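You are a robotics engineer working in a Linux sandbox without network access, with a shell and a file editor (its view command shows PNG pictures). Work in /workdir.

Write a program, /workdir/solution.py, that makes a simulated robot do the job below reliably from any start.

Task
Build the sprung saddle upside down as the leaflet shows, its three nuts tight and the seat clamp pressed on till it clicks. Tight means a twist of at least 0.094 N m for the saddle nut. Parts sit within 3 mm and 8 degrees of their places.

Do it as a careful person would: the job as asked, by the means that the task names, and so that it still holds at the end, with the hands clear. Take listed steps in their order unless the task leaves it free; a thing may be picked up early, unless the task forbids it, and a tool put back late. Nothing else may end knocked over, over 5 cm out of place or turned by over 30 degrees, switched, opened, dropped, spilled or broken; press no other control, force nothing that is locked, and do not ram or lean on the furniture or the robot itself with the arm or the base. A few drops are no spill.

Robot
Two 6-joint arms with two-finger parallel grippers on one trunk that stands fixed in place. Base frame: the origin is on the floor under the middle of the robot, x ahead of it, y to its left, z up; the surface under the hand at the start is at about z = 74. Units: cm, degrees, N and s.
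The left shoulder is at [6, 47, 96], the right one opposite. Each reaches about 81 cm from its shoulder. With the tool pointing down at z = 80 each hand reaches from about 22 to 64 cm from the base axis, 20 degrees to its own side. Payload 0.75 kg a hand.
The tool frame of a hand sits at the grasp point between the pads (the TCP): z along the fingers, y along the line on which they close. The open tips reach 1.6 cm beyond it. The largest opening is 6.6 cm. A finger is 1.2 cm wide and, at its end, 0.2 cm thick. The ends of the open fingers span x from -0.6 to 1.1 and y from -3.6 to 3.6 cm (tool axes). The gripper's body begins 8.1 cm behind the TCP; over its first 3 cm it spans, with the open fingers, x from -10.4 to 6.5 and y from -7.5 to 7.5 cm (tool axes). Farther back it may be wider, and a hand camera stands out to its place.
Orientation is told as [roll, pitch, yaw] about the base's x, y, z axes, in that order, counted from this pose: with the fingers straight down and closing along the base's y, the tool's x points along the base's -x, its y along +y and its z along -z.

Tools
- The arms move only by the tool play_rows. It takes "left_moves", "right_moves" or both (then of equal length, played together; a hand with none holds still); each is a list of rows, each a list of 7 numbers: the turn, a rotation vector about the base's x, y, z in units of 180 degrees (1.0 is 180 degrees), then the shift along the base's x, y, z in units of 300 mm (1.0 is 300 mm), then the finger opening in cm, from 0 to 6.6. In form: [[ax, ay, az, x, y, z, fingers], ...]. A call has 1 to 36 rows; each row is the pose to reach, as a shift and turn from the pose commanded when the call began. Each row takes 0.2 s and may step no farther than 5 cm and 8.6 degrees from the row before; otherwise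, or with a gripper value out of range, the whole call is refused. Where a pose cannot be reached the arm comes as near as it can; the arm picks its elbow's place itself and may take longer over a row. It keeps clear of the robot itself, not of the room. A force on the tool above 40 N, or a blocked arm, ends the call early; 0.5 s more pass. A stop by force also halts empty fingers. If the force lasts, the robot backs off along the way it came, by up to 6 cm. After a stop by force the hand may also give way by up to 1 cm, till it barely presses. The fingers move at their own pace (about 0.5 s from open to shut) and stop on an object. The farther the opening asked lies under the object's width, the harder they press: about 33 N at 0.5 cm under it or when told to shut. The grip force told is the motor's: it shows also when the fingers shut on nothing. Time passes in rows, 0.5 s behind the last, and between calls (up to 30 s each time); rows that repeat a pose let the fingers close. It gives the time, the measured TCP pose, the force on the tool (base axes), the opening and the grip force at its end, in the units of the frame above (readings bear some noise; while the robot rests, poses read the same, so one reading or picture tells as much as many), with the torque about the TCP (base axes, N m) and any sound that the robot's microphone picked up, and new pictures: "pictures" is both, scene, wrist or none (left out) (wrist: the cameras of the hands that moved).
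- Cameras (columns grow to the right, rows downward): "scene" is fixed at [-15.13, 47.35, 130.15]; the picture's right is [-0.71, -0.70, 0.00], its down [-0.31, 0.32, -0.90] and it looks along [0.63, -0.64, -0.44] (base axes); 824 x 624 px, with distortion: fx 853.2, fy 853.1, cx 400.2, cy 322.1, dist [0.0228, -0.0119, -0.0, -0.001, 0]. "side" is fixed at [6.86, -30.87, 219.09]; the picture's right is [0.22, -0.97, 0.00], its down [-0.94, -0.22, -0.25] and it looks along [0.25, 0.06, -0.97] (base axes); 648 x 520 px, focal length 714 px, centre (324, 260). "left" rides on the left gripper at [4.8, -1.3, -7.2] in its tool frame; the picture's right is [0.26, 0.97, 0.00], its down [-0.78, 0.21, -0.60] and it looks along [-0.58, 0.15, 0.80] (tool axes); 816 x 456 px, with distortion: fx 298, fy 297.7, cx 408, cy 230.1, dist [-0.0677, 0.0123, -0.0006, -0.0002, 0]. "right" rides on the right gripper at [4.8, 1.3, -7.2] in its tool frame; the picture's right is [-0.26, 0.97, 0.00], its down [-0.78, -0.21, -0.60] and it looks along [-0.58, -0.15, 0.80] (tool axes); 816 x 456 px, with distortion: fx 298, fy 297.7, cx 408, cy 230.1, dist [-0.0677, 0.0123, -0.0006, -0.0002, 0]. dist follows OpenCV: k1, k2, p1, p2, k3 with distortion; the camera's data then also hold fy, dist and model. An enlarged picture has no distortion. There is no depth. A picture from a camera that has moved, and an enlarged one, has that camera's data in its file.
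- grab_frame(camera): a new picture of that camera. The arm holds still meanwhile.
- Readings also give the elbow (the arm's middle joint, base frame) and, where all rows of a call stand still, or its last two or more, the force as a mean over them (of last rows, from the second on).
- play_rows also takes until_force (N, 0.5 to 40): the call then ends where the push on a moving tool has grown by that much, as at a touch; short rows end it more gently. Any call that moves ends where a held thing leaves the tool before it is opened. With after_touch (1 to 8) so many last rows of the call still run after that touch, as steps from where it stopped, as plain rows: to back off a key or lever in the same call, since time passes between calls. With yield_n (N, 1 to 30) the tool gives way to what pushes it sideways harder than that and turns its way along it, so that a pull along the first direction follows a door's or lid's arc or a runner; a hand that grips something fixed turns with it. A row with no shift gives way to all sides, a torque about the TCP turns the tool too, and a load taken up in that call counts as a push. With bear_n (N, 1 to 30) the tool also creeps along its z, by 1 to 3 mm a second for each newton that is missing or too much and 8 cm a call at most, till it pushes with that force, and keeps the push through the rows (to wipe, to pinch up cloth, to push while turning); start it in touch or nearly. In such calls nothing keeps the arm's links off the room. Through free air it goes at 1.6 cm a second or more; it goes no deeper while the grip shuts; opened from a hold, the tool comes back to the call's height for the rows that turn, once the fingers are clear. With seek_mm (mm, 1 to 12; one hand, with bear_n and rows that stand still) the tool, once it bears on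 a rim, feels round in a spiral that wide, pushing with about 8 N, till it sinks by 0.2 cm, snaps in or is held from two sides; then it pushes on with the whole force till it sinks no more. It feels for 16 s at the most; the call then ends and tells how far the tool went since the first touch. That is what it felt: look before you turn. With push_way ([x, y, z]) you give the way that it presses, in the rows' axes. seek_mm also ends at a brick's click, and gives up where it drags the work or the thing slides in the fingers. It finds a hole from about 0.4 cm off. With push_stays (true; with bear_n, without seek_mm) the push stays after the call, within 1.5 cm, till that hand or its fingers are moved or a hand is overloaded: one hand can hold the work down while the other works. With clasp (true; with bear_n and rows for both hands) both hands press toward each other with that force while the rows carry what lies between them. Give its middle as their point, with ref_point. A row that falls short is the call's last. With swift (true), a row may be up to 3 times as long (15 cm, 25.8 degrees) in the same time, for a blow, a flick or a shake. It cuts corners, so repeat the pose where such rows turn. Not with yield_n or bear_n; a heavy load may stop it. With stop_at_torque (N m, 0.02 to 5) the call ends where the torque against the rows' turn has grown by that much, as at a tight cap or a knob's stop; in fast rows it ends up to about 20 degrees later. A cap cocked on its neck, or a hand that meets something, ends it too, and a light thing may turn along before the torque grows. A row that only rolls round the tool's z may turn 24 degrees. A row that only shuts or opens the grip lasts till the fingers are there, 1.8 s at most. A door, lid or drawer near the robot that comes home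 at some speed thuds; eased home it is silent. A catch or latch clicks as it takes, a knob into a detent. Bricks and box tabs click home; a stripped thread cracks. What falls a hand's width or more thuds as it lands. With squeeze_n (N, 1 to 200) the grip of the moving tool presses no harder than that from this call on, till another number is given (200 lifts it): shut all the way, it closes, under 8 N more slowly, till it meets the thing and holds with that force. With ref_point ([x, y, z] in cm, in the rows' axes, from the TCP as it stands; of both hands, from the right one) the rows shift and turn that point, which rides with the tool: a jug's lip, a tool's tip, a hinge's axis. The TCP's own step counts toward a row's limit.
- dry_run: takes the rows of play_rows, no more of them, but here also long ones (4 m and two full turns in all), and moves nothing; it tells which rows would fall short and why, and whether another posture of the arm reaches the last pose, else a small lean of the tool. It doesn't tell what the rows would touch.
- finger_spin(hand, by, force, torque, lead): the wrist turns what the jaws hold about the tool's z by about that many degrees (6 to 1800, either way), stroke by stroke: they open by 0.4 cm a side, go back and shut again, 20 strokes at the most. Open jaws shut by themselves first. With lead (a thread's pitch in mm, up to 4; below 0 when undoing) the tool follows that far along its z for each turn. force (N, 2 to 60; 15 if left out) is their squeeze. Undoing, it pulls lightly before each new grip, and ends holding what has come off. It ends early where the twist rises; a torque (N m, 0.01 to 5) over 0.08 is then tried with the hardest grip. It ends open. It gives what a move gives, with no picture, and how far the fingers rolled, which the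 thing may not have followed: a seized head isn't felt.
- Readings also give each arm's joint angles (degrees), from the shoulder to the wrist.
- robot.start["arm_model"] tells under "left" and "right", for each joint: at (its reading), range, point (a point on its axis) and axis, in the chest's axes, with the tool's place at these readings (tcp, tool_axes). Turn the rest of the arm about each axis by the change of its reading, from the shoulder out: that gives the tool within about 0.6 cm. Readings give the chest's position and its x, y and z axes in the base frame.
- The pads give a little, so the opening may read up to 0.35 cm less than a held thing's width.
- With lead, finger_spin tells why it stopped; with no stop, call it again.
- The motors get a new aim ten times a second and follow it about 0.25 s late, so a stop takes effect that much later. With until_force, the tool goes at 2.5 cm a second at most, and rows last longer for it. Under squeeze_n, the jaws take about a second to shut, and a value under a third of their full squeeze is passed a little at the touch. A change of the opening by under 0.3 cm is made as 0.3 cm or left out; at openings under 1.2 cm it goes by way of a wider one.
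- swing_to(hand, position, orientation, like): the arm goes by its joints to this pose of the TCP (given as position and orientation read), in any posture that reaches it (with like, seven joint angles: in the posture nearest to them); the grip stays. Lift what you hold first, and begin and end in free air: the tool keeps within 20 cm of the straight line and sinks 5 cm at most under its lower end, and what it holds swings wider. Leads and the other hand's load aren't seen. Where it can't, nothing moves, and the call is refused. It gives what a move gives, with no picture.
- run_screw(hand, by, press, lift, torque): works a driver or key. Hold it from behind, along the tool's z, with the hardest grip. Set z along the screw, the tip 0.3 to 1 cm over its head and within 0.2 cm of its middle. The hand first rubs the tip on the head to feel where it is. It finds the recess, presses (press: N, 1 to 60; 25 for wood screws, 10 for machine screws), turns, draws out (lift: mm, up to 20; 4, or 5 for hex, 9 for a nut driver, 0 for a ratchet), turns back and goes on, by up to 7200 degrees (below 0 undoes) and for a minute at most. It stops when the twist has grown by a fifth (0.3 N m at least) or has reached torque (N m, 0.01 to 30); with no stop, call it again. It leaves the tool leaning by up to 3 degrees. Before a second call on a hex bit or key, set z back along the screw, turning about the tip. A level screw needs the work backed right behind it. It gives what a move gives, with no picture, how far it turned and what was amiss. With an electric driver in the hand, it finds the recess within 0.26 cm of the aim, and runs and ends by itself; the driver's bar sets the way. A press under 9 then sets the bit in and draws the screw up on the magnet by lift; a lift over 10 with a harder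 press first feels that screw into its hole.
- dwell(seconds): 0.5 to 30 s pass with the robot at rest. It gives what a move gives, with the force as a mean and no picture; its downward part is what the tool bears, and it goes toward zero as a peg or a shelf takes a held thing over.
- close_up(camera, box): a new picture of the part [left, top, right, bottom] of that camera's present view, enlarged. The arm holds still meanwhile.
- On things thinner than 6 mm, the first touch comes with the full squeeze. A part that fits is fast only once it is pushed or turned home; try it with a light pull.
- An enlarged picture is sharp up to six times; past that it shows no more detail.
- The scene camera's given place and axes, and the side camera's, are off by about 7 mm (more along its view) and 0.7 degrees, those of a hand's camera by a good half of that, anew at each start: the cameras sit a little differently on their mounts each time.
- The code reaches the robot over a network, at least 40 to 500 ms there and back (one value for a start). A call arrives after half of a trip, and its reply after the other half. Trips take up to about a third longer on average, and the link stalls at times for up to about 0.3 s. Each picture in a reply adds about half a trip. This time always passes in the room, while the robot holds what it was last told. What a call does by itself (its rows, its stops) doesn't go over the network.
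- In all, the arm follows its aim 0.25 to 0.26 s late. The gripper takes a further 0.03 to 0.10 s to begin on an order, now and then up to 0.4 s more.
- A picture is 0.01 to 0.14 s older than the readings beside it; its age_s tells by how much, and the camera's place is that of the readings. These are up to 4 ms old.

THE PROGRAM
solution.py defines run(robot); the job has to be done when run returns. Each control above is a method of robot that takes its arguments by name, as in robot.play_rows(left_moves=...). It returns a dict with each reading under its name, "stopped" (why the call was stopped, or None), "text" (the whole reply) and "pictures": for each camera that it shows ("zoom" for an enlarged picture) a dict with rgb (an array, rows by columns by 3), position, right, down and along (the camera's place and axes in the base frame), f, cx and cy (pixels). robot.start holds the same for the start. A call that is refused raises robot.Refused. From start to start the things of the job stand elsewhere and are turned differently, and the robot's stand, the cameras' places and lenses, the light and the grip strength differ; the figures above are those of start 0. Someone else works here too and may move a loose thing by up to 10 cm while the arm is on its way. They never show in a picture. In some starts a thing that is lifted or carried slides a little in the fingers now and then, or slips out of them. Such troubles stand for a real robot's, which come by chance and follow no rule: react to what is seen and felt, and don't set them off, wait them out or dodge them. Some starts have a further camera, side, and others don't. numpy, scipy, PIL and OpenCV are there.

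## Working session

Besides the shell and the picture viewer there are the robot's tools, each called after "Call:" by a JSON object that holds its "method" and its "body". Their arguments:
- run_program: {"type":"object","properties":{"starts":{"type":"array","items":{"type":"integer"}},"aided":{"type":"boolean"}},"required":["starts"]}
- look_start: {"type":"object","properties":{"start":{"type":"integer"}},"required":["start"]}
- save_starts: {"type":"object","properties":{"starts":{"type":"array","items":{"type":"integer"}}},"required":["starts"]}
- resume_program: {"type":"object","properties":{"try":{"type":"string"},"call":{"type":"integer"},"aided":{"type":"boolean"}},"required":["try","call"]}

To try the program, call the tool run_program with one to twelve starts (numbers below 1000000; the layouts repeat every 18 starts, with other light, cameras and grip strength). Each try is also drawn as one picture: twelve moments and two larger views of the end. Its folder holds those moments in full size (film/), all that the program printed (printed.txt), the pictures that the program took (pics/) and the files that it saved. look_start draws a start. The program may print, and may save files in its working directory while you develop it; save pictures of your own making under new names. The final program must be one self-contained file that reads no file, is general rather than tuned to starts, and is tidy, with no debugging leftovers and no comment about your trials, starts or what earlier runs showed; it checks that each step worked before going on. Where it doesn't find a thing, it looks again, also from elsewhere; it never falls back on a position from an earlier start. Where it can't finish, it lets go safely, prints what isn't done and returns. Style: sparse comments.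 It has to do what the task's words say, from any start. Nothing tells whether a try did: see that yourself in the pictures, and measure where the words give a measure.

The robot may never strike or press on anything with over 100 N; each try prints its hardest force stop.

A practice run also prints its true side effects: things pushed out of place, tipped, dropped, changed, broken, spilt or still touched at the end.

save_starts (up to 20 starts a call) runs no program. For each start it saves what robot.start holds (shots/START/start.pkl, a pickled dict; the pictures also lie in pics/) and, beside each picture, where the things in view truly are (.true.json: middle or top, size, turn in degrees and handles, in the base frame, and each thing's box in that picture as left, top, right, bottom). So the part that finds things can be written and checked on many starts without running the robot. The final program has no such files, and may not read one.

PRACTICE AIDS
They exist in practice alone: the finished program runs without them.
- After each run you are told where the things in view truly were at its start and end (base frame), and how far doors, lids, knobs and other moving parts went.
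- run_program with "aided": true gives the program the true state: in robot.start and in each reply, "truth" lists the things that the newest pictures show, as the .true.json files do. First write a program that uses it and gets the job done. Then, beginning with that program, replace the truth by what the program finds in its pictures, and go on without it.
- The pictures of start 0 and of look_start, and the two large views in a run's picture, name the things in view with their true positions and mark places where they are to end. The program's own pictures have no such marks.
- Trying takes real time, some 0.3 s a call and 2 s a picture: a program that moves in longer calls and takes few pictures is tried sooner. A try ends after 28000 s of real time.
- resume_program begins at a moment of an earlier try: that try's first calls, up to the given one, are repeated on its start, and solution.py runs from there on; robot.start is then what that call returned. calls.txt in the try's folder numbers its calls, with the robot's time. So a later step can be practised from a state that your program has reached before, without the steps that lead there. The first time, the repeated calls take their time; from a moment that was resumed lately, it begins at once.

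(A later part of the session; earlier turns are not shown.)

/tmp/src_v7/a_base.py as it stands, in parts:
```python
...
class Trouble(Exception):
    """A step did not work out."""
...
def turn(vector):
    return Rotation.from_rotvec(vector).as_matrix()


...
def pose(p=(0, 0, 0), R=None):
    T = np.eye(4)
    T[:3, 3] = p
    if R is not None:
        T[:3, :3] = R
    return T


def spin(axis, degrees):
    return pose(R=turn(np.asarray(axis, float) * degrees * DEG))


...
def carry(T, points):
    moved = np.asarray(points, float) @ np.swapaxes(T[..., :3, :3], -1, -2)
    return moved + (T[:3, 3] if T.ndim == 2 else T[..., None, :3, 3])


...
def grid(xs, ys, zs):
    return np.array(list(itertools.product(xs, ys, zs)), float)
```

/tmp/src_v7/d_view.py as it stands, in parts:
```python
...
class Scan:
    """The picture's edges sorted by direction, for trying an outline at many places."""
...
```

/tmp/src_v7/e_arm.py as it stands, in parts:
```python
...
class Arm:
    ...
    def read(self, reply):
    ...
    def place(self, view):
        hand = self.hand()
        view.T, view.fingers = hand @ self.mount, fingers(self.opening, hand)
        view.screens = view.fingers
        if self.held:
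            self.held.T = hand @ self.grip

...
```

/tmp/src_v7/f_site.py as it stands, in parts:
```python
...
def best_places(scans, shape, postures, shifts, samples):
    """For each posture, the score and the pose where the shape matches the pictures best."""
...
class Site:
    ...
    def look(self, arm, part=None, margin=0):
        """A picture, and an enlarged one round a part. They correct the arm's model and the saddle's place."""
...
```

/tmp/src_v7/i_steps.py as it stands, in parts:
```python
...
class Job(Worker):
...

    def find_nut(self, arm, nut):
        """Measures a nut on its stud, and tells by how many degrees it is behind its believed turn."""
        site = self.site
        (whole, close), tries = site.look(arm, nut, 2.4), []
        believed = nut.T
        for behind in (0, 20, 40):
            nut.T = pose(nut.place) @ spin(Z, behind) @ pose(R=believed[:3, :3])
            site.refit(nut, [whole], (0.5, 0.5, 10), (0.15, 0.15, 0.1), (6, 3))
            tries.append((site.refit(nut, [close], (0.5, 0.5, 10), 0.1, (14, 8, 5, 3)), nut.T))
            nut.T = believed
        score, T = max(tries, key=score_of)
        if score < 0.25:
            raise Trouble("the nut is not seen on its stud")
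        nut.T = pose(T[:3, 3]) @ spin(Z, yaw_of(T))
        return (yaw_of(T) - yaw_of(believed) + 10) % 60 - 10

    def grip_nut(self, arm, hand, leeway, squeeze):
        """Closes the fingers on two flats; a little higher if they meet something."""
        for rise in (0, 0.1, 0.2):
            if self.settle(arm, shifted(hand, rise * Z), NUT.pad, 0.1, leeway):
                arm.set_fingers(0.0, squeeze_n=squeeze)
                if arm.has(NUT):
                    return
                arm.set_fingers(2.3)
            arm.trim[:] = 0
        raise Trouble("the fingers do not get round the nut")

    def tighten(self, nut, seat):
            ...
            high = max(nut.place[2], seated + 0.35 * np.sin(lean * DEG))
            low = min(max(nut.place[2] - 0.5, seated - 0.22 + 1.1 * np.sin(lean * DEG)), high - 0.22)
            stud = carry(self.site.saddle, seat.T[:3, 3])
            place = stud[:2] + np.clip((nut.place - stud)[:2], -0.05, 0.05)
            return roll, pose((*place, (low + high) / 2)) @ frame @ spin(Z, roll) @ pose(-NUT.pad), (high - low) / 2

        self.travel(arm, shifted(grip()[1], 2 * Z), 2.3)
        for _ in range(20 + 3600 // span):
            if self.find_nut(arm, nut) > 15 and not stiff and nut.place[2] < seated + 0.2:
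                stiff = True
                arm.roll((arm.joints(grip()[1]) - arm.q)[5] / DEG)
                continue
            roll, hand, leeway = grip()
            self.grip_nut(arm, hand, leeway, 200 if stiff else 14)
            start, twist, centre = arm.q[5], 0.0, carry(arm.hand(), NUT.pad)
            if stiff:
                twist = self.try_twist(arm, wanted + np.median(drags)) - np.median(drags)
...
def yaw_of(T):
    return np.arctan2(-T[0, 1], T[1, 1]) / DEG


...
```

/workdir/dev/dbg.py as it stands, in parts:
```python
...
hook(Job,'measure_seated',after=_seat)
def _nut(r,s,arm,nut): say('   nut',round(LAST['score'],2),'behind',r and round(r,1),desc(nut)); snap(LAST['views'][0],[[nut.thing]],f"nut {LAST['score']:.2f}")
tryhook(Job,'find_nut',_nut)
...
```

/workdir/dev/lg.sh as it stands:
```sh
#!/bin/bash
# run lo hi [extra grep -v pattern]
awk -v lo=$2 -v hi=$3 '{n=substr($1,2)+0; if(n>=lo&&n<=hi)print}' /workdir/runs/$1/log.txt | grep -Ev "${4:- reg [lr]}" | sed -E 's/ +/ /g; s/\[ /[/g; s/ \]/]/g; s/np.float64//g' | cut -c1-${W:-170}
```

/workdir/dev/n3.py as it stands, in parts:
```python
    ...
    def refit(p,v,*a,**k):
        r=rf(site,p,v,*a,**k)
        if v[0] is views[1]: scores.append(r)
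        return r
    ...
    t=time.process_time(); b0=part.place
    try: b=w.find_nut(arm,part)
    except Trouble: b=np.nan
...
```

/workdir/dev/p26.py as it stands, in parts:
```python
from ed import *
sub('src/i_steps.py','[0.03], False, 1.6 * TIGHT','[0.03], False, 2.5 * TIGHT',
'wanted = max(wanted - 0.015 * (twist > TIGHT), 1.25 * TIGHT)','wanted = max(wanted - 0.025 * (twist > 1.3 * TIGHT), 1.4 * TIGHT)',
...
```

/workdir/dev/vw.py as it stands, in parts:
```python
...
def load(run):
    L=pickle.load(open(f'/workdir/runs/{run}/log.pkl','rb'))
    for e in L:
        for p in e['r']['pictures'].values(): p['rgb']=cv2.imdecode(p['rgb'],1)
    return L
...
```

```bash
cd /workdir; W=150 dev/lg.sh 034_start543 880 1080;  echo; W=150 dev/lg.sh 034_start551 500 560; W=150 dev/lg.sh 034_start551 760 910
```

```text
[883 1240s] nut 0.85 behind 0.3 nut [7.22 6.71 85.3] yaw 105 tilt 0.0 err [0.02 0.01 0.] yaw -45.0 tilt 0
[889 1249s] settled 6 [[-0.1, 0.4, 1.0]]
[891 1254s] stroke 61 twist 0.076 open 0.72
[896 1259s] nut 0.1 behind 12.5 nut [7.16 6.8 85.31] yaw 57 tilt 0.0 err [0.06 0. 0.01] yaw -33.0 tilt 0
[901 1267s] settled 5 [[0.3, -0.1, -1.0]]
[903 1276s] stroke 73 twist 0.057 open 0.74
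[908 1280s] nut 0.11 behind 8.2 nut [7.29 6.66 85.31] yaw -8 tilt 0.0 err [-0.01 0.06 0.01] yaw -38.0 tilt 0
[909 1282s] settled 1 [[0.5, -0.0, 0.2]]
[911 1286s] stroke 68 twist 0.055 open 0.73
[916 1290s] nut 0.34 behind -8.6 nut [7.69 6.41 85.32] yaw -80 tilt 0.0 err [0.29 -0.09 0.02] yaw -51.0 tilt 0
[919 1296s] settled 3 [[0.5, -0.6, 0.3]]
[921 1301s] stroke 56 twist 0.055 open 1.06
[926 1305s] reg FAILED saddle
[926 1305s] nut 0.16 behind 11.4 nut [7.68 6.5 85.35] yaw -125 tilt 0.0 err [0.28 -0. 0.05] yaw -98.0 tilt 0
[928 1309s] settled 2 [[-0.4, 0.5, -0.1]]
[930 1319s] stroke 71 twist -0.019 open 1.34
[935 1323s] nut 0.23 behind None nut [7.62 6.61 85.33] yaw 160 tilt 0.0 err [0.12 0.21 0.03] yaw -114.0 tilt 0
[935 1323s] >> the nut is not seen on its stud
[935 1323s] recover
[941 1329s] nut 0.18 behind -3.8 nut [7.53 6.48 85.3] yaw 156 tilt 0.0 err [0.03 0.08 -0.] yaw -114.0 tilt 0
[944 1334s] settled 3 [[0.0, 0.1, 0.9]]
[946 1342s] stroke 52 twist 0.026 open 0.71
[951 1346s] nut 0.82 behind -4.4 nut [7.44 6.63 85.28] yaw 100 tilt 0.0 err [0.04 0.03 -0.02] yaw -110.0 tilt 0
[952 1349s] settled 1 [[-0.2, 0.4, 0.2]]
[954 1354s] stroke 56 twist -0.038 open 1.3
[959 1358s] nut 0.89 behind -4.5 nut [7.42 6.71 85.29] yaw 99 tilt 0.0 err [0.02 0.01 -0.01] yaw -110.0 tilt 0
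[965 1368s] settled 6 [[0.4, -0.0, -0.4]]
[967 1374s] stroke 55 twist -0.047 open 1.31
[972 1378s] nut 0.84 behind -8.9 nut [7.3 6.85 85.28] yaw 35 tilt 0.0 err [-0. 0.05 -0.02] yaw -115.0 tilt 0
[976 1385s] settled 4 [[0.0, 0.1, 0.8]]
[978 1393s] stroke 51 twist 0.071 open 0.74
[983 1397s] nut 0.84 behind -4.2 nut [7.33 6.79 85.27] yaw -20 tilt 0.0 err [0.03 -0.01 -0.03] yaw -110.0 tilt 0
[985 1401s] settled 2 [[0.0, -0.2, -0.5]]
[987 1405s] stroke 56 stopped twist -0.047 open 0.74
[993 1409s] nut 0.23 behind 19.0 nut [7.41 6.74 85.3] yaw -20 tilt 0.0 err [0.01 0.04 -0.] yaw -110.0 tilt 0
[995 1414s] settled 2 [[-0.2, 0.1, -0.1]]
[998 1418s] trial 0.014 [0.04 -0.01] open 0.7
[1003 1421s] nut 0.92 behind 24.7 nut [7.52 6.63 85.31] yaw 0 tilt 0.0 err [0.02 0.03 0.01] yaw -90.0 tilt 0
[1006 1423s] nut 0.79 behind 0.1 nut [7.53 6.63 85.33] yaw 0 tilt 0.0 err [0.03 0.03 0.03] yaw -90.0 tilt 0
[1007 1425s] settled 1 [[0.6, 0.4, -0.1]]
[1020 1443s] trial 0.107 [0.08 0.08 0.08 0.08 0.04 0.07 0.08 0.06 0.1 0.07 0.14 0.07] open 1.03
[1025 1447s] nut 0.89 behind -2.4 nut [7.63 6.62 85.31] yaw 34 tilt 0.0 err [0.03 0.02 0.01] yaw -116.0 tilt 0
[1027 1450s] settled 2 [[0.5, 0.5, -0.6]]
[1042 1472s] trial 0.226 [0.09 0.09 0.06 0.12 0.15 0.1 0.11 0.15 0.18 0.2 0.2 0.22 0.25 0.2] open 1.21
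[1047 1475s] nut 0.09 behind 7.8 nut [7.57 6.69 85.3] yaw 15 tilt 0.0 err [-0.03 -0.01 -0.] yaw -135.0 tilt 0
[1052 1483s] settled 5 [[-0.4, 0.5, -0.2]]
[1058 1492s] trial 0.243 [0.16 0.2 0.2 0.28 0.25] open 1.22
[1062 1494s] nut 0.11 behind 6.9 nut [7.56 6.71 85.33] yaw 13 tilt 0.0 err [-0.04 0.01 0.03] yaw -138.0 tilt 0
[1062 1494s] >> nut on the left stud: tightened with 0.22 N m
[1062 1494s] >> done: nut on the left stud
[1063 1496s] CHECKPOINT 9 nut on the right stud cpu 84
[1066 1501s] pick right nut [-10.58 23.59 76.02] yaw -61 tilt 0.0 err [-0.08 0.09 0.02] yaw -90.0 tilt 0 lean 35 q [68. 64. 46. -8. 36. 12.]
[1069 1508s] sight 0.66 sight nut [-10.51 23.52 76.03] yaw -0 tilt 0.1 err [-0.01 0.02 0.03] yaw -90.0 tilt 0
[1071 1512s] settled 2 [[0.5, -0.3, 0.5]]
[1078 1522s] settled 7 [[0.5, -0.1, 0.6]]

[500 699s] settled 4 [[-0.8, 0.3, 2.1]]
[502 703s] stroke 61 twist 0.049 open 1.27
[507 707s] nut 0.71 behind 0.3 nut [6.96 6.78 85.97] yaw -50 tilt 0.0 err [0.06 0.08 -0.03] yaw 40.0 tilt 0
[509 711s] settled 2 [[-0.6, 0.6, 1.9]]
[511 715s] stroke 60 twist -0.008 open 1.25
[516 719s] nut 0.14 behind None nut [6.96 6.81 85.95] yaw -110 tilt 0.0 err [0.06 0.11 -0.05] yaw -19.0 tilt 0
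[516 719s] >> the nut is not seen on its stud
[516 719s] recover
[522 724s] nut 0.72 behind 0.5 nut [6.94 6.75 85.98] yaw -49 tilt 0.0 err [0.04 0.05 -0.02] yaw -19.0 tilt 0
[525 729s] settled 3 [[-0.7, -0.3, 0.8]]
[527 734s] stroke 61 twist 0.029 open 1.27
[532 738s] nut 0.71 behind 1.5 nut [7.04 6.76 85.96] yaw -48 tilt 0.0 err [0.04 0.06 0.06] yaw -78.0 tilt 0
[534 742s] settled 2 [[-0.4, 0.6, -0.3]]
[536 746s] stroke 62 twist 0.08 open 1.3
[541 751s] nut 0.69 behind 2.5 nut [7. 6.72 85.92] yaw -47 tilt 0.0 err [0. 0.02 0.02] yaw -137.0 tilt 0
[547 760s] settled 6 [[0.0, -0.6, 0.6]]
[549 765s] stroke 63 twist 0.012 open 1.27
[554 769s] nut 0.71 behind 1.5 nut [7.05 6.71 85.92] yaw -49 tilt 0.0 err [0.05 0.11 0.02] yaw 162.0 tilt 0
[555 771s] settled 1 [[-0.4, 0.5, -0.1]]
[557 775s] stroke 61 twist 0.091 open 1.3
[761 1052s] stroke 61 twist 0.034 open 1.3
[766 1056s] nut 0.7 behind 0.0 nut [7.41 6.52 85.43] yaw -50 tilt 0.0 err [0.01 0.02 0.03] yaw -139.0 tilt 0
[768 1059s] settled 2 [[0.2, 0.8, 0.9]]
[770 1064s] stroke 60 twist 0.035 open 1.3
[775 1068s] nut 0.68 behind 1.1 nut [7.43 6.54 85.4] yaw -48 tilt 0.0 err [0.03 0.04 -0.] yaw 162.0 tilt 0
[776 1070s] settled 1 [[-0.5, 0.1, -0.4]]
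[778 1077s] stroke 61 twist 0.081 open 1.27
[783 1080s] nut 0.67 behind 0.9 nut [7.49 6.56 85.38] yaw -109 tilt 0.0 err [-0.01 0.06 -0.02] yaw 102.0 tilt 0
[786 1085s] settled 3 [[0.1, -0.6, -1.0]]
[788 1090s] stroke 61 twist 0.017 open 1.27
[793 1094s] nut 0.19 behind 0.8 nut [7.57 6.47 85.35] yaw -169 tilt 0.0 err [0.07 0.07 -0.05] yaw 41.0 tilt 0
[795 1098s] settled 2 [[-0.1, -0.1, 1.0]]
[797 1102s] stroke 61 twist 0.015 open 1.27
[802 1106s] nut 0.15 behind 1.0 nut [7.62 6.5 85.32] yaw 131 tilt 0.0 err [0.02 0.1 0.02] yaw -18.0 tilt 0
[805 1111s] settled 3 [[0.4, 0.8, -0.8]]
[807 1117s] stroke 61 twist 0.033 open 1.27
[812 1120s] nut 0.19 behind 1.4 nut [7.6 6.4 85.31] yaw 72 tilt 0.0 err [-0. 0.1 0.01] yaw -78.0 tilt 0
[816 1126s] settled 4 [[0.9, 0.1, -0.4]]
[818 1136s] stroke 62 twist -0.031 open 1.22
[823 1139s] nut 0.09 behind 17.2 nut [7.73 6.38 85.3] yaw 27 tilt 0.0 err [0.03 0.08 0.] yaw -123.0 tilt 0
[826 1141s] nut 0.81 behind 0.3 nut [7.8 6.38 85.28] yaw 27 tilt 0.0 err [0.1 0.08 -0.02] yaw -123.0 tilt 0
[827 1143s] settled 1 [[-0.2, -0.2, -0.6]]
[842 1163s] trial 0.168 [0.13 0.14 0.12 0.17 0.08 0.13 0.14 0.11 0.11 0.15 0.17 0.13 0.2 0.16] open 1.25
[847 1167s] nut 0.09 behind 3.0 nut [7.78 6.39 85.27] yaw 3 tilt 0.0 err [0.08 0.09 -0.03] yaw -147.0 tilt 0
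[850 1172s] settled 3 [[0.8, 0.6, 0.7]]
[865 1193s] trial 0.224 [0.05 0.15 0.18 0.19 0.18 0.22 0.18 0.22 0.16 0.12 0.12 0.23 0.23 0.21] open 1.35
[870 1196s] nut 0.86 behind 20.5 nut [7.75 6.32 85.24] yaw -4 tilt 0.0 err [0.05 0.02 -0.06] yaw -154.0 tilt 0
[871 1199s] settled 1 [[-0.3, 0.8, -0.5]]
[886 1219s] trial 0.206 [0.13 0.18 0.17 0.25 0.19 0.17 0.21 0.22 0.17 0.21 0.2 0.18 0.15 0.11] open 1.38
[891 1223s] nut 0.86 behind 23.4 nut [7.72 6.35 85.28] yaw -8 tilt 0.0 err [0.02 0.05 -0.02] yaw -158.0 tilt 0
[894 1228s] settled 3 [[-0.3, -0.3, -0.1]]
[901 1238s] trial 0.222 [0.13 0.17 0.14 0.24 0.21 0.22] open 1.25
[905 1240s] nut 0.11 behind 8.2 nut [7.81 6.3 85.28] yaw -11 tilt 0.0 err [0.01 0.1 -0.02] yaw -161.0 tilt 0
[905 1240s] >> nut on the left stud: tightened with 0.18 N m
[905 1240s] >> done: nut on the left stud
[906 1242s] CHECKPOINT 9 nut on the right stud cpu 75
[908 1242s] pick right nut [-10.61 23.61 76.02] yaw -61 tilt 0.0 err [-0.11 0.11 0.02] yaw -90.0 tilt 0 lean 25 q [61. 63. 43. -1. 46. 4.]
```

```bash
cd /workdir; cat src/c_models.py | sed -n 1,225p
```

```text
# ---------------------------------------------------------------- models
# Everything is placed in the board's frame: its middle is the origin, heights count from the floor.

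TABLE, BOARD_TOP, PLATE, TIP, WIDE = 74.0, 74.9, 78.5, 1.6, 6.6
DOWN = np.diag([-1.0, 1, -1])
STUDS = {"left": np.array([7.2, 6.8, 86.1]), "right": np.array([7.2, -4.8, 86.1]), "nose": np.array([-8.8, 1.0, 83.1])}
NUT_PEGS = [np.array([-10.5, y, 75.7]) for y in (18.0, 23.5, 29.0)]
WASHER_PEGS = [np.array([-3.5, y, 75.7]) for y in (23.5, 29.0)]


def finger(side):
    def corner(front, outer, z):
        back = TIP - z
        return np.array([0.87 + 0.204 * back if front else -0.12 - 0.338 * back,
                         side * (0.092 * back + outer * (0.146 + 0.336 * back)), z])

    shape = Shape(0.15).block([corner(front, outer, z) for front in (0, 1) for outer in (0, 1) for z in (TIP, -5)])
    shape.block(grid((-2.9, 2.75), (side * 0.6, side * 2.6), (-5, -8)))
    shape.line([corner(0, 0, -4), corner(0, 0, TIP)]).line([corner(1, 1, TIP), corner(1, 1, -3.8)])
    shape.line([corner(0, 0, TIP), corner(1, 0, TIP), corner(1, 1, TIP)], step=0.05)
    return shape.rod((1.91, side * 0.6, -5.02), (1.91, side * 2.55, -5.02), 0.89, rims=(0, 0.3))


def fingers(opening, T=np.eye(4)):
    return [(shape, T @ pose((0, side * opening / 2, 0))) for side, shape in FINGERS.items()]


def gripper_body():
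    shape = Shape(1.0)
    for spans in (((-3, 3), (-7.5, 7.5), (-7.2, -11)), ((-10.6, 0), (-2.6, 2.6), (-9.8, -16)),
                  ((2, 6.8), (-3, 3), (-6.3, -10)), ((-3.5, 3.5), (-3.5, 3.5), (-11, -23))):
        shape.block(grid(*spans))
    return shape


def hexagon(r):
    return r * np.array([[np.cos(a), np.sin(a), 0] for a in np.arange(6) * 60 * DEG])


def board():
    shape = Shape(0.3).block(grid((-15, 15), (-32.5, 32.5), (TABLE, BOARD_TOP)))
    for z, weight in ((BOARD_TOP, 1), (TABLE, 0.3)):
        shape.line([(x, y, z) for x, y in ((-15, -32.5), (15, -32.5), (15, 32.5), (-15, 32.5))], weight, True, 0.5)
    pegs = [(x, 1 + side * y, 76.83, 0.58) for x, y in ((11.5, 8.76), (1.41, 7.89), (-11.46, 2.72)) for side in (1, -1)]
    pegs += [(*peg, 0.55) for peg in NUT_PEGS] + [(*peg, 0.7) for peg in WASHER_PEGS]
    for x, y, z, r in pegs:
        shape.rod((x, y, BOARD_TOP), (x, y, z), r, rims=(1, 0.3))
    for x, y, z in ((9.7, -17.7, 78.5), (9.7, -29.3, 78.5), (-6.3, -23.5, 75.7)):
        shape.rod((x, y, BOARD_TOP), (x, y, z), 0.8).rod((x, y, z), (x, y, z + 0.4), 0.37, rims=(0, 0.5), flank=0)
    return shape


def saddle():
    shape = Shape(0.2)
    rivets = [(10.73, 5.2), (10.85, -1.88), (9.51, 9.22), (9.81, -6.82), (7.39, 9.75), (8.03, -7.83), (3.49, 8.0),
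              (4.3, -6.61), (-0.89, 4.43), (0.04, -3.22), (-5.76, 2.42), (-4.86, -0.64), (-9.52, 2.04), (-8.9, -0.1),
              (-11.25, 1.67), (-11.08, 0.24)]
    for x, y in rivets:
        shape.ring(np.array([x, y, 78.63]), Z, 0.26)
    for top in STUDS.values():
        shape.rod((*top[:2], PLATE), top - 0.1 * Z, 0.4, rims=(0.3, 0), flank=0.5).ring(top, Z, 0.31)
    for a, b in (((-6.6, 1), (4, 1)), ((-1, 2.58), (4, 4.42)), ((-1, -0.58), (4, -2.42)), ((10, 3.8), (10, -1.8))):
        for side in (0.3, -0.3):
            shape.line(np.c_[[a, b], [PLATE, PLATE]] + side * np.cross(Z, unit([*np.subtract(b, a), 0])), 0.3, step=0.4)
    half = np.array([(11.43, 0), (11.34, 2.72), (11.04, 5.5), (10.52, 7.45), (9.77, 8.8), (8.37, 9.5), (6.71, 9.42),
                     (4.82, 8.84), (2.89, 7.65), (0.88, 6.08), (-1.06, 4.45), (-2.77, 3.25), (-4.67, 2.52),
                     (-6.79, 2.03), (-9.16, 1.84), (-10.97, 1.62), (-12.04, 1.15), (-12.58, 0)])
    knots = np.vstack([half, half[-2::-1] * [1, -1]]) + [0.22, 1.0]
    way = np.r_[0, np.cumsum(norm(np.diff(knots, axis=0), axis=1) ** 0.5)]
    rim, at = CubicSpline(way, knots, bc_type="periodic"), np.linspace(0, way[-1], 160, endpoint=False)

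    def loop(out, z):
        return np.c_[rim(at) + out * unit(rim(at, 1))[:, ::-1] * [1, -1], np.full(len(at), z)]

    shape.line(loop(0, 79.28), closed=True, step=0.4).line(loop(0.29, 79.28), 0.5, closed=True, step=0.4)
    loops = np.array([loop(0.08, PLATE), loop(0.08, 79.25), loop(0.24, 79.25), loop(0.5, 76.5)])
    for i in range(0, len(at), 5):
        shape.block(loops[:, [i, (i + 5) % len(at)]].reshape(-1, 3))
    for outline in (((11.2, 6), (8.2, 9.3), (5.2, 8.5), (-2.3, 3)), ((-2, 2.3), (-12, 1.5))):
        shape.block([(x, 1 + side * y, z) for x, y in outline for side in (1, -1) for z in (75.5, PLATE)])
    return shape


def leaflet():
    face = np.array([[-9.65, -21, TABLE], [-9.65, 21, TABLE], [3.75, 21, 100.5], [3.75, -21, 100.5]])
    shape = Shape(0.8).line(face, closed=True)
    for low, high in itertools.pairwise(np.linspace(0, 1, 14)):
        front = np.vstack([face[:2] + u * (face[:1:-1] - face[:2]) for u in (low, high)])
        shape.block(np.vstack([front, front * [0, 1, 1] + 9.65 * X]))
    return shape


def rail_frame():
    shape = Shape(0.2).box((-0.58, -4.8, 0.08), (0.58, 4.8, 0.42), (0.5, 1, 0))
    for eye in FRAME_EYES:
        shape.rod(eye, eye + 0.5 * Z, 1.17, 0.48)
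    rail = np.array([(0, 3.44, 0.26), (-1.3, 2.88, 0.3), (-2.6, 2.42, 0.29), (-4, 2.22, 0.29), (-10.7, 2.2, 0.29),
                     (-11.8, 2.15, -0.23), (-13, 1.93, -1.12), (-14.1, 1.45, -2.14), (-15.1, 0.91, -2.46)])
    for side in (1, -1):
        for a, b in itertools.pairwise(rail * [1, side, 1]):
            shape.rod(a, b, 0.32, rims=(0, 0))
        for x in (-6.17, -8.61):
            shape.rod((x - 0.09, side * 2.2, 0.29), (x + 0.09, side * 2.2, 0.29), 0.52, rims=(0.5, 0.5))
    return shape


def seat_clamp():
    shape = Shape(0.15).box((-0.98, -2.97, -0.77), (0.98, 2.97, -0.24)).rod(-0.24 * Z, 1.75 * Z, 1.45)
    shape.ring(1.75 * Z, Z, 1.11)
    jaw = (2.98, -0.77), (2.98, -1.72), (2.77, -1.72), (2.63, -1.43), (2.63, -0.77)
    for side in (1, -1):
        shape.prism([(-0.98, side * y, z) for y, z in jaw], 1.96 * X, (1, 1, 0.5))
        shape.prism(hexagon(0.66)[:, [1, 2, 0]] + [0, side * 3.11, -0.97], side * 0.33 * Y, (0.5, 0.5, 0.5))
    return shape


def coil_spring():
    shape = Shape(0.15).rod(-2.2 * Z, 2.2 * Z, 1.77, rims=(0, 0), flank=0.5)
    for side in (1, -1):
        shape.rod(side * 2.28 * Z, side * 2.5 * Z, 1.69, rims=(0.4, 1), flank=0).ring(side * 2.5 * Z, Z, 0.49, 1.5)
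    return shape


def hex_nut():
    shape = Shape(0.08, (0.42, 0.64)).prism(hexagon(0.76) - 0.32 * Z, 0.64 * Z, (1, 1, 0.5))
    return shape.ring(0.32 * Z, Z, 0.42).ring(-0.32 * Z, Z, 0.42)


def bush(r, height, step):
    """A round part with chamfers round its rim and its bore."""
    face, rim, bore = ((height / 2 - chamfer) * Z for chamfer in (0, 0.04, 0.08))
    shape = Shape(step, (0.44, 2 * bore[2])).rod(-rim, rim, r).rod(-face, face, r - 0.04, 0.52, rims=(0, 0), flank=0)
    return shape.ring(bore, Z, 0.44, 1.5).ring(-bore, Z, 0.44, 1.5)


def flat_washer():
    return Shape(0.1, (0.46, 0.2)).rod(-0.1 * Z, 0.1 * Z, 0.97, 0.46, flank=0)


FINGERS = {side: finger(side) for side in (1, -1)}
FRAME_EYES = np.array([(0, 5.8, 0), (0, -5.8, 0), (-16, 0, -2.8)])
BODY, BOARD, SADDLE, LEAFLET = gripper_body(), board(), saddle(), leaflet()


class Kind:
    """A kind of part. It is gripped across its y, with a point of the pads (so far behind their ends) at its spot.

    sides: how many ways round it can be gripped; rests: its pitch when it lies on a floor;
    release: how far over its seat it is let go; sink: how far the fingers go on past the planned grip.
    """

    def __init__(self, name, shape, count, width, spot, behind, sides, rests, release, squeeze=15, sink=0.0):
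        self.name, self.shape, self.count, self.width = name, shape, count, width
        self.release, self.squeeze, self.sink = release, squeeze, sink
        self.spot, self.pad = np.array(spot, float), np.array([0.38, 0, TIP - behind])
        self.gap = min(width + 1.2, WIDE)
        self.turns = np.array([spin(Z, a) @ spin(Y, b) for a in np.arange(sides) * 360 / sides
                               for b in (0, 180)[:1 + (sides > 2)]])
        self.corners = np.vstack(shape.hulls)
        self.middle = (self.corners.min(0) + self.corners.max(0)) / 2
        self.radius = norm(self.corners - self.middle, axis=1).max()
        self.sides, self.rests, self.flat = sides, rests, behind == 0
        self.leans = [22] * self.flat
        self.grips = np.array([self.grip(lean) for lean in (0, 12, 25, 35, 45, 65, 90, -12, -25, -35, -45, -65)])

    def grip(self, lean):
        """The hand's pose in the part's frame. Flat parts are taken with the lower corner of the fingers' ends."""
        along = self.flat * 0.3 * np.clip(lean / 25, -1, 1)
        raised = self.spot + self.flat * (0.5 - abs(along)) * abs(np.sin(lean * DEG)) * Z
        return pose(raised) @ spin(Y, lean) @ pose(R=DOWN) @ pose(along * X - self.pad)

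    def laid(self, T, floor):
        return shifted(T, (floor - carry(T, self.corners)[:, 2].min()) * Z)

    def postures(self, step, rests=None):
        """The ways that it can lie on a floor at height 0, with its middle over the origin."""
        for rest in rests or self.rests:
            period = 360 / self.sides if rest == 0 else 180 if self.sides > 2 and rest == 90 else 360
            for yaw in np.arange(0, period, 60 if rest in self.leans else step):
                yield self.laid(spin(Z, yaw) @ spin(Y, rest) @ pose(-self.middle), 0)


CUSHION = Kind("cushion", bush(1.99, 0.8, 0.2), 2, 4.0, (0, 0, -0.2), 0, 24, [0], 0.5, squeeze=13)
SPRING = Kind("spring", coil_spring(), 2, 3.54, (0, 0, 1.2), 0.4, 24, [0, 90], 0.25, squeeze=20)
SPACER = Kind("spacer", bush(1.0, 3, 0.12), 1, 2.0, (0, 0, 0.6), 0.4, 24, [0, 90], 0.25, squeeze=25)
WASHER = Kind("washer", flat_washer(), 2, 1.94, (0, 0, -0.03), 0, 24, [0], 0.6, squeeze=25, sink=0.35)
NUT = Kind("nut", hex_nut(), 3, 1.31, (0, 0, -0.2), 0, 6, [0], -0.1, squeeze=25, sink=0.15)
FRAME = Kind("rail frame", rail_frame(), 1, 5.04, (-7.4, 0, 0.29), 0.6, 1, [10], 0.25, squeeze=30)
CLAMP = Kind("seat clamp", seat_clamp(), 1, 2.9, (0, 0, 0.65), 0.4, 2, [0, 90, 73], 0.1, squeeze=30)
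FRAME.grips = np.array([pose((x, 0, 0.29)) @ spin(Z, yaw) @ pose(-FRAME.spot) @ FRAME.grip(lean)
                        for x in (-7.4, -4.8) for yaw in (0, 180) for lean in (0, 15, -15, 30, -30)])
KINDS = FRAME, CUSHION, SPRING, SPACER, WASHER, NUT, CLAMP
ROBOT = Shape(1.0).block(grid((-20, 17), (-70, 70), (TABLE, 83.5)))
ANY_PART = Shape(1.0).block(grid((-25, 45), (-70, 70), (TABLE, 80)))
ANY_LEAFLET = Shape(1.0).block(grid((22, 45), (-40, 45), (TABLE, 102)))
ANY_WAY = np.array([spin(Z, yaw) for yaw in range(0, 360, 15)])


class Seat:
    """A part's place on the saddle. Its holes meet their studs when it is `drop` over that place."""

    def __init__(self, name, kind, place, holes, drop):
        self.name, self.kind, self.T, self.drop = name, kind, pose(place), drop
        self.holes = carry(self.T, holes)
        self.turns = ANY_WAY if kind is NUT else kind.turns


def on_stud(kind, stud, z):
    top, under = STUDS[stud], kind.corners[:, 2].min()
    return Seat(f"{kind.name} on the {stud} stud", kind, (*top[:2], z), [under * Z], top[2] - z - under)


# A nut slips over the plain end of its stud, and is screwed down from there.
NUT_TRAVEL, PITCH, TIGHT = 0.72, 0.125, 0.094
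FRAME_SEAT = Seat("rail frame", FRAME, (7.2, 1, 84.3), FRAME_EYES, 1.8)
SEATS = [
    *(on_stud(kind, stud, z) for kind, z in ((CUSHION, 78.9), (SPRING, 81.8)) for stud in ("right", "left")),
    on_stud(SPACER, "nose", 80.0),
    FRAME_SEAT,
    *(on_stud(WASHER, stud, 84.9) for stud in ("right", "left")),
    *(on_stud(NUT, stud, STUDS[stud][2] - 0.06) for stud in ("left", "right", "nose")),
    Seat("seat clamp", CLAMP, (-0.19, 1, 85.68), [(0, 2.7, -1.72), (0, -2.7, -1.72)], 0.7),
]
```

```bash
cd /workdir/runs/034_start551; ls | head -30; ls film; cat printed.txt | head -30
```

```text
calls.pkl
calls.txt
cases
ck_0.pkl
ck_1.pkl
ck_10.pkl
ck_11.pkl
ck_2.pkl
ck_3.pkl
ck_4.pkl
ck_5.pkl
ck_6.pkl
ck_7.pkl
ck_8.pkl
ck_9.pkl
dbg
film
film.png
follow.pkl
log.txt
pics
printed.txt
solution.py
views_36.pkl
00_0s.png
01_44s.png
02_134s.png
03_195s.png
04_279s.png
05_435s.png
06_603s.png
07_926s.png
08_1082s.png
09_1264s.png
10_1556s.png
11_1817s.png
[516 719s] >> the nut is not seen on its stud
[905 1240s] >> nut on the left stud: tightened with 0.18 N m
[1063 1506s] >> nut on the right stud: tightened with 0.25 N m
[1200 1755s] >> nut on the nose stud: tightened with 0.24 N m
```

View /workdir/runs/034_start551/film.png

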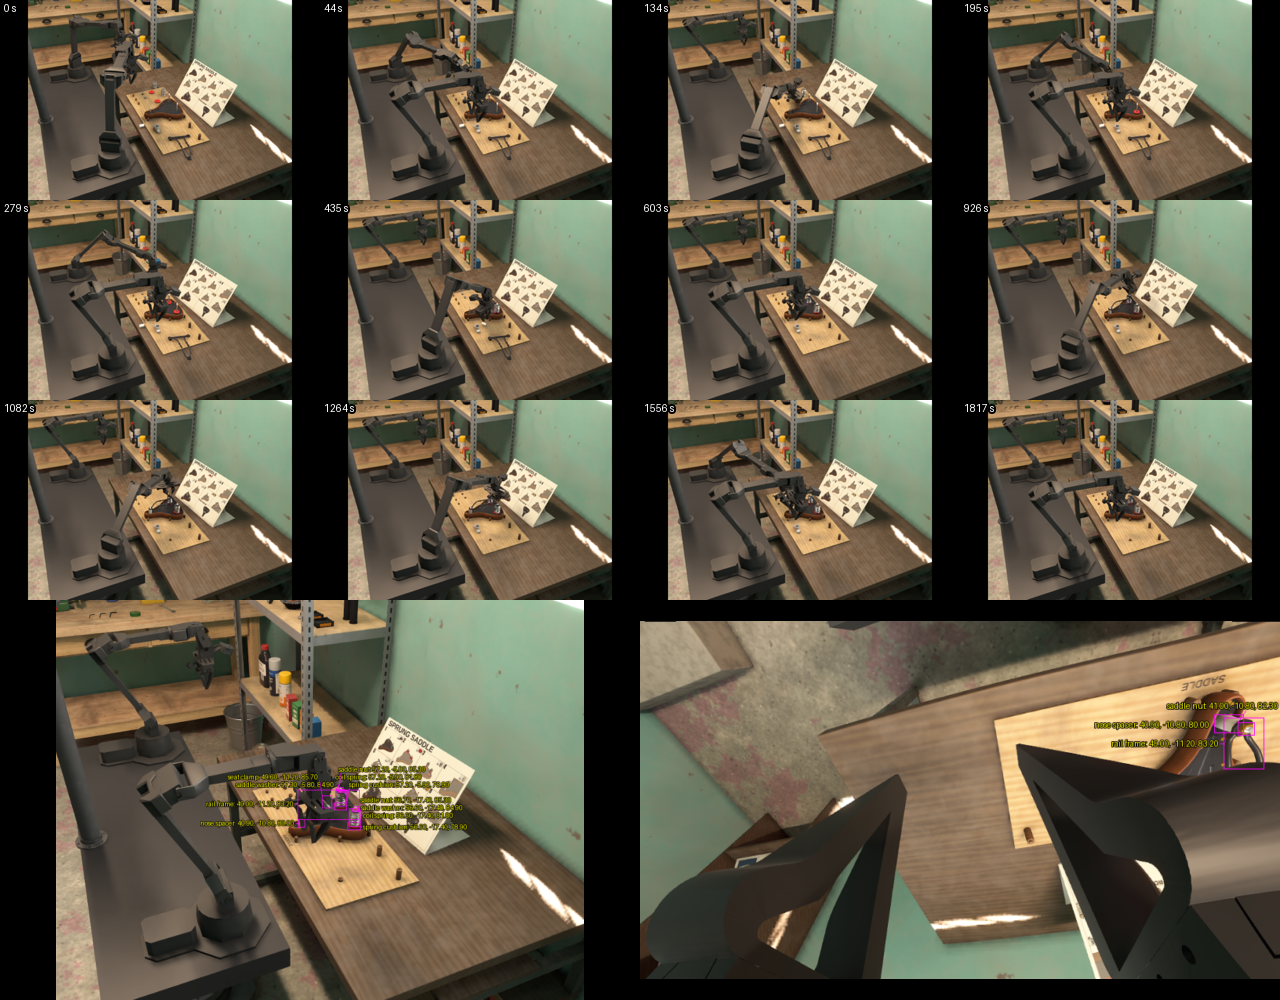

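```bash
cd /workdir; for r in runs/034_start* runs/029_start*; do echo $r $(grep " seat " $r/log.txt | grep saddle | sed -E 's/.* saddle (\[.*)/\1/' | sed -n '1p') " -> " $(grep " seat " $r/log.txt | grep saddle | tail -1 | sed -E 's/.* saddle (\[.*)/\1/'); done; python - <<'EOF'
import json,glob
f=sorted(glob.glob('/workdir/shots/0/pics/*scene*.true.json'))[0]
for t in json.load(open(f)): print(t)
EOF
```

```text
runs/034_start540 [-0.04 -0.02] -0.24  ->  [-0.24 -0.21] 0.25
runs/034_start541 [-0.18 0.03] -0.82  ->  [-0.44 -0.06] 0.64
runs/034_start542 [-0.14 0.12] 0.09  ->  [-0.33 0.07] -0.51
runs/034_start543 [-0.07 -0.02] -0.36  ->  [-0.26 0.04] -0.84
runs/034_start544 [-0.16 -0.04] -0.72  ->  [-0.39 0. ] 0.34
runs/034_start545 [0.02 0.04] 0.43  ->  [ 0.12 -0.09] -1.12
runs/034_start546 [-0.09 -0.08] -0.85  ->  [ 0.17 -0.26] -0.94
runs/034_start547 [-0.03 0.02] 0.1  ->  [ 0.16 -0.08] -1.37
runs/034_start548 [-0.04 -0. ] -0.32  ->  [ 0.18 -0.13] -2.6
runs/034_start551 [-0.09 -0.11] -0.86  ->  [ 0.25 -0.18] -2.74
runs/034_start553 [-0.01 0.02] 0.16  ->  [ 0.24 -0.12] -3.18
runs/034_start556 [-0.11 -0.05] -0.78  ->  [-0.21 -0.08] 0.17
runs/029_start368 [ 0.07 -0.04] 0.43  ->  [ 0.33 -0.15] -3.38
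runs/029_start369 [-0.12 0.05] -0.37  ->  [-0.46 -0.01] -0.03
runs/029_start370 [-0.06 0.07] 0.0  ->  [-0.29 0.17] -0.35
runs/029_start372 [-0.04 0.05] -0.02  ->  [-0.47 0.05] -0.09
runs/029_start373 [-0.04 0. ] -0.04  ->  [ 0.15 -0.32] -0.63
runs/029_start374 [-0.03 -0.04] -0.18  ->  [ 0.15 -0.25] -1.08
runs/029_start375 [-0.03 -0.02] -0.04  ->  [ 0.15 -0.31] -0.64
runs/029_start376 [-0.15 0.09] -0.42  ->  [ 0.24 -0.15] -1.73
runs/029_start377 [-0.12 0.01] -0.5  ->  [ 0.1 -0.34] -0.44
time_s
things
```

```bash
cd /workdir; python - <<'EOF'
import json,glob
f=sorted(glob.glob('/workdir/shots/0/pics/*scene*.true.json'))[0]
for t in json.load(open(f))['things']: print(t)
EOF
ls dev/../pics | head; ls start0/pics; ls /tmp/*leaf* /workdir/data 2>/dev/null | head
```

```text
{'name': 'spring cushion', 'centre': [56.8, 17.6, 74.4], 'size': [4.0, 4.0, 0.8], 'yaw': 20.0, 'tilt': 0, 'foot_top_z': [74.0, 74.8], 'box': [94, 480, 135, 510]}
{'name': 'coil spring', 'centre': [37.9, 12.9, 76.5], 'size': [3.6, 3.6, 5.0], 'yaw': 81.0, 'tilt': 0, 'foot_top_z': [74.0, 79.0], 'box': [236, 512, 278, 579]}
{'name': 'saddle washer', 'centre': [41.0, 7.0, 75.8], 'size': [2.0, 2.0, 0.2], 'yaw': -90.0, 'tilt': 0, 'foot_top_z': [75.7, 75.9], 'box': [279, 501, 299, 514]}
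{'name': 'spring cushion', 'centre': [46.1, -0.2, 75.3], 'size': [4.0, 4.0, 0.8], 'yaw': 178.0, 'tilt': 0, 'foot_top_z': [74.9, 75.7], 'box': [295, 447, 332, 475]}
{'name': 'coil spring', 'centre': [53.6, -2.2, 77.4], 'size': [3.6, 3.6, 5.0], 'yaw': -112.0, 'tilt': 0, 'foot_top_z': [74.9, 79.9], 'box': [267, 385, 301, 438]}
{'name': 'saddle washer', 'centre': [41.0, 1.5, 75.8], 'size': [2.0, 2.0, 0.2], 'yaw': -90.0, 'tilt': 0, 'foot_top_z': [75.7, 75.9], 'box': [322, 478, 341, 490]}
{'name': 'nose spacer', 'centre': [29.6, 1.1, 76.4], 'size': [2.0, 2.0, 3.0], 'yaw': 64.0, 'tilt': 0, 'foot_top_z': [74.9, 77.9], 'box': [401, 511, 422, 549]}
{'name': 'rail frame', 'centre': [43.1, -55.3, 75.2], 'size': [14.0, 18.4, 3.8], 'yaw': -15.0, 'tilt': 7, 'foot_top_z': [71.9, 78.4], 'box': [540, 297, 666, 344]}
{'name': 'saddle nut', 'centre': [34.0, 7.0, 76.0], 'size': [1.3, 1.5, 0.6], 'yaw': -90.0, 'tilt': 0, 'foot_top_z': [75.7, 76.3], 'box': [327, 532, 342, 547]}
{'name': 'saddle nut', 'centre': [34.0, 1.5, 76.0], 'size': [1.3, 1.5, 0.6], 'yaw': -90.0, 'tilt': 0, 'foot_top_z': [75.7, 76.3], 'box': [370, 506, 384, 521]}
{'name': 'saddle nut', 'centre': [34.0, -4.0, 76.0], 'size': [1.3, 1.5, 0.6], 'yaw': -90.0, 'tilt': 0, 'foot_top_z': [75.7, 76.3], 'box': [409, 483, 423, 496]}
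{'name': 'seat clamp', 'centre': [38.4, -37.5, 76.3], 'size': [7.0, 2.9, 3.5], 'yaw': 100.0, 'tilt': 90, 'foot_top_z': [74.9, 77.8], 'box': [556, 347, 596, 381]}
{'name': 'saddle top', 'centre': [44.1, -21.0, 80.5], 'size': [19.9, 24.9, 11.2], 'yaw': -90.0, 'tilt': 0, 'foot_top_z': [74.9, 86.1], 'box': [342, 285, 541, 440]}
{'name': 'saddle board', 'centre': [44.5, -22.0, 76.4], 'size': [65.0, 30.0, 4.9], 'yaw': -90.0, 'tilt': 0, 'foot_top_z': [74.0, 78.9], 'box': [162, 278, 699, 599]}
000_left.json
000_left.png
000_right.json
000_right.png
000_scene.json
000_scene.png
000_side.json
000_side.png
/workdir/data:
021_start0
021_start1
021_start3
021_start4
021_start5
021_start7
```

View /workdir/start0/pics/000_side.png

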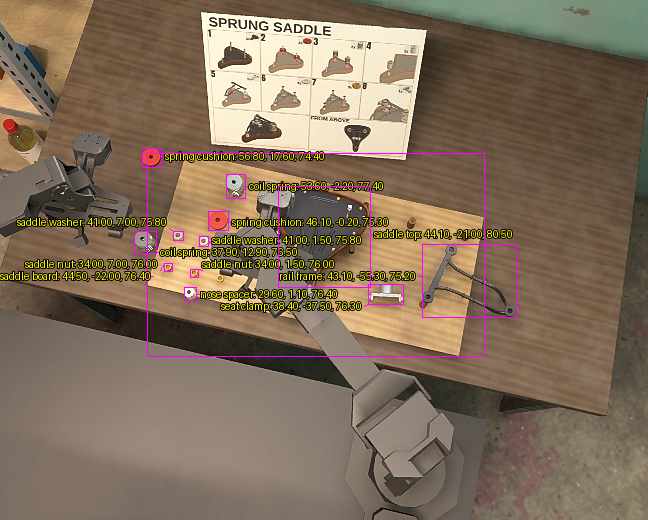

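```bash
cd /workdir; cat dev/ed.py; python - <<'EOF'
import sys; sys.path.insert(0,'dev')
s=open('src/i_steps.py').read()
a=s.index('    def find_nut(self'); b=s.index('    def grip_nut(')
s=s[:a]+'''    def find_nut(self, arm, nut, seat):
        """Measures a nut on its stud, and tells by how many degrees it is behind its believed turn."""
        site = self.site
        whole, close = site.look(arm, nut, 2.4)
        believed = pose((*carry(site.saddle, seat.T[:3, 3])[:2], nut.place[2]), nut.T[:3, :3])
        postures = [pose(believed[:3, 3]) @ spin(Z, yaw_of(believed) + behind) for behind in range(0, 60, 10)]

        def fit_from(T, roughly_first):
            nut.T = T
            if roughly_first:
                site.refit(nut, [whole], (0.5, 0.5, 10), (0.15, 0.15, 0.1), (6, 3))
            return site.refit(nut, [close], (0.5, 0.5, 10), 0.1, (14, 8, 5, 3)), nut.T

        tries = [fit_from(T, True) for T in postures[::2]]
        if max(map(score_of, tries)) < 0.55:
            steps = np.arange(-0.6, 0.61, 0.04)
            found = best_places([Scan(close, 4)], NUT.shape, postures, grid(steps, steps, [0]), 80)
            tries += [fit_from(T, False) for _, T in found[:3]]
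        score, T = max(tries, key=score_of)
        if score < 0.35:
            nut.T = believed
            raise Trouble("the nut is not seen on its stud")
        nut.T = pose(T[:3, 3]) @ spin(Z, yaw_of(T))
        return (yaw_of(T) - yaw_of(believed) + 10) % 60 - 10

'''+s[b:]
s=s.replace('self.find_nut(arm, nut)','self.find_nut(arm, nut, seat)')
open('src/i_steps.py','w').write(s)
EOF
cd dev; sed -i 's/b=w.find_nut(arm,part)/b=w.find_nut(arm,part,seat)/' n3.py; sed -i 's/def _nut(r,s,arm,nut):/def _nut(r,s,arm,nut,seat):/' dbg.py; cp /tmp/n3.pkl /tmp/n3_old.pkl; python n3.py 034_ 2>&1 | tail -70;  python n3.py 029_ 2>&1 | tail -30
```

```text
def sub(p,*pairs):
    p='/workdir/'+p; s=open(p).read()
    for a,b in zip(pairs[::2],pairs[1::2]):
        assert s.count(a)==1,(p,a,s.count(a)); s=s.replace(a,b)
    open(p,'w').write(s)
def between(p,a,b,new):
    p='/workdir/'+p; s=open(p).read(); assert s.count(a)==1,(a,s.count(a)); i=s.index(a); j=s.index(b,i+1) if b else len(s)
    open(p,'w').write(s[:i]+new+s[j:])
034_start543/cases/0558_find_nut.pkl nut on the left stud 0.83 behind 5.8 err [-0.    0.07  0.09] nut-stud [-0.22  0.17] stud err [ 0.21 -0.1 ] 0.17
034_start543/cases/0621_find_nut.pkl nut on the left stud 0.82 behind -0.7 err [-0.    0.07  0.06] nut-stud [-0.14  0.12] stud err [ 0.14 -0.05] 0.04
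034_start543/cases/0659_find_nut.pkl nut on the left stud 0.79 behind -0.5 err [-0.   -0.    0.04] nut-stud [-0.13  0.09] stud err [ 0.13 -0.09] 0.05
034_start543/cases/0916_find_nut.pkl nut on the left stud 0.33 behind nan err [ 0.22 -0.15  0.01] nut-stud [0. 0.] stud err [ 0.22 -0.15] 0.14
034_start543/cases/0926_find_nut.pkl nut on the left stud 0.22 behind nan err [ 0.22 -0.15  0.02] nut-stud [0. 0.] stud err [ 0.22 -0.15] 0.14
034_start544/cases/0604_find_nut.pkl nut on the right stud 0.74 behind 0.2 err [-0.28 -0.15 -0.04] nut-stud [-0.01 -0.02] stud err [-0.27 -0.13] 0.05
034_start544/cases/0613_find_nut.pkl nut on the right stud 0.8 behind 0.4 err [-0.25 -0.06  0.02] nut-stud [-0.01 -0.02] stud err [-0.24 -0.04] 0.05
034_start544/cases/0623_find_nut.pkl nut on the right stud 0.83 behind 0.6 err [-0.25 -0.09  0.05] nut-stud [-0.03 -0.02] stud err [-0.22 -0.07] 0.05
034_start544/cases/0632_find_nut.pkl nut on the right stud 0.81 behind 0.5 err [-0.31 -0.1   0.04] nut-stud [-0.03 -0.04] stud err [-0.27 -0.06] 0.05
034_start544/cases/0642_find_nut.pkl nut on the right stud 0.86 behind 0.8 err [-0.28 -0.09  0.02] nut-stud [-0.02 -0.04] stud err [-0.25 -0.05] 0.04
034_start545/cases/0732_find_nut.pkl nut on the nose stud 0.18 behind nan err [-0.16  0.24 -0.03] nut-stud [0. 0.] stud err [-0.16  0.24] 0.14
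034_start545/cases/0738_find_nut.pkl nut on the nose stud 0.65 behind 0.1 err [-0.12  0.02 -0.02] nut-stud [ 0.03 -0.22] stud err [-0.16  0.24] 0.05
518 [0.18 0.57 0.62 0.65 0.76]
nut err [0.07 0.12 0.19 0.32] stud err [0.06 0.12 0.24 0.3 ] d [0.02 0.04 0.08 0.27]
029_start368/cases/1221_find_nut.pkl nut on the nose stud 0.81 behind 0.5 err [-0.    0.19  0.03] nut-stud [-0.03 -0.17] stud err [0.03 0.36] 0.04
029_start368/cases/1231_find_nut.pkl nut on the nose stud 0.78 behind -1.8 err [0.19 0.11 0.02] nut-stud [0.01 0.01] stud err [0.18 0.1 ] 0.04
029_start369/cases/0605_find_nut.pkl nut on the right stud 0.85 behind -0.4 err [-0.19 -0.09 -0.06] nut-stud [-0.01 -0.01] stud err [-0.18 -0.08] 0.04
344 [0.57 0.59 0.62 0.65 0.76]
nut err [0.06 0.11 0.19 0.22] stud err [0.06 0.11 0.18 0.36] d [0.02 0.04 0.07 0.18]
```

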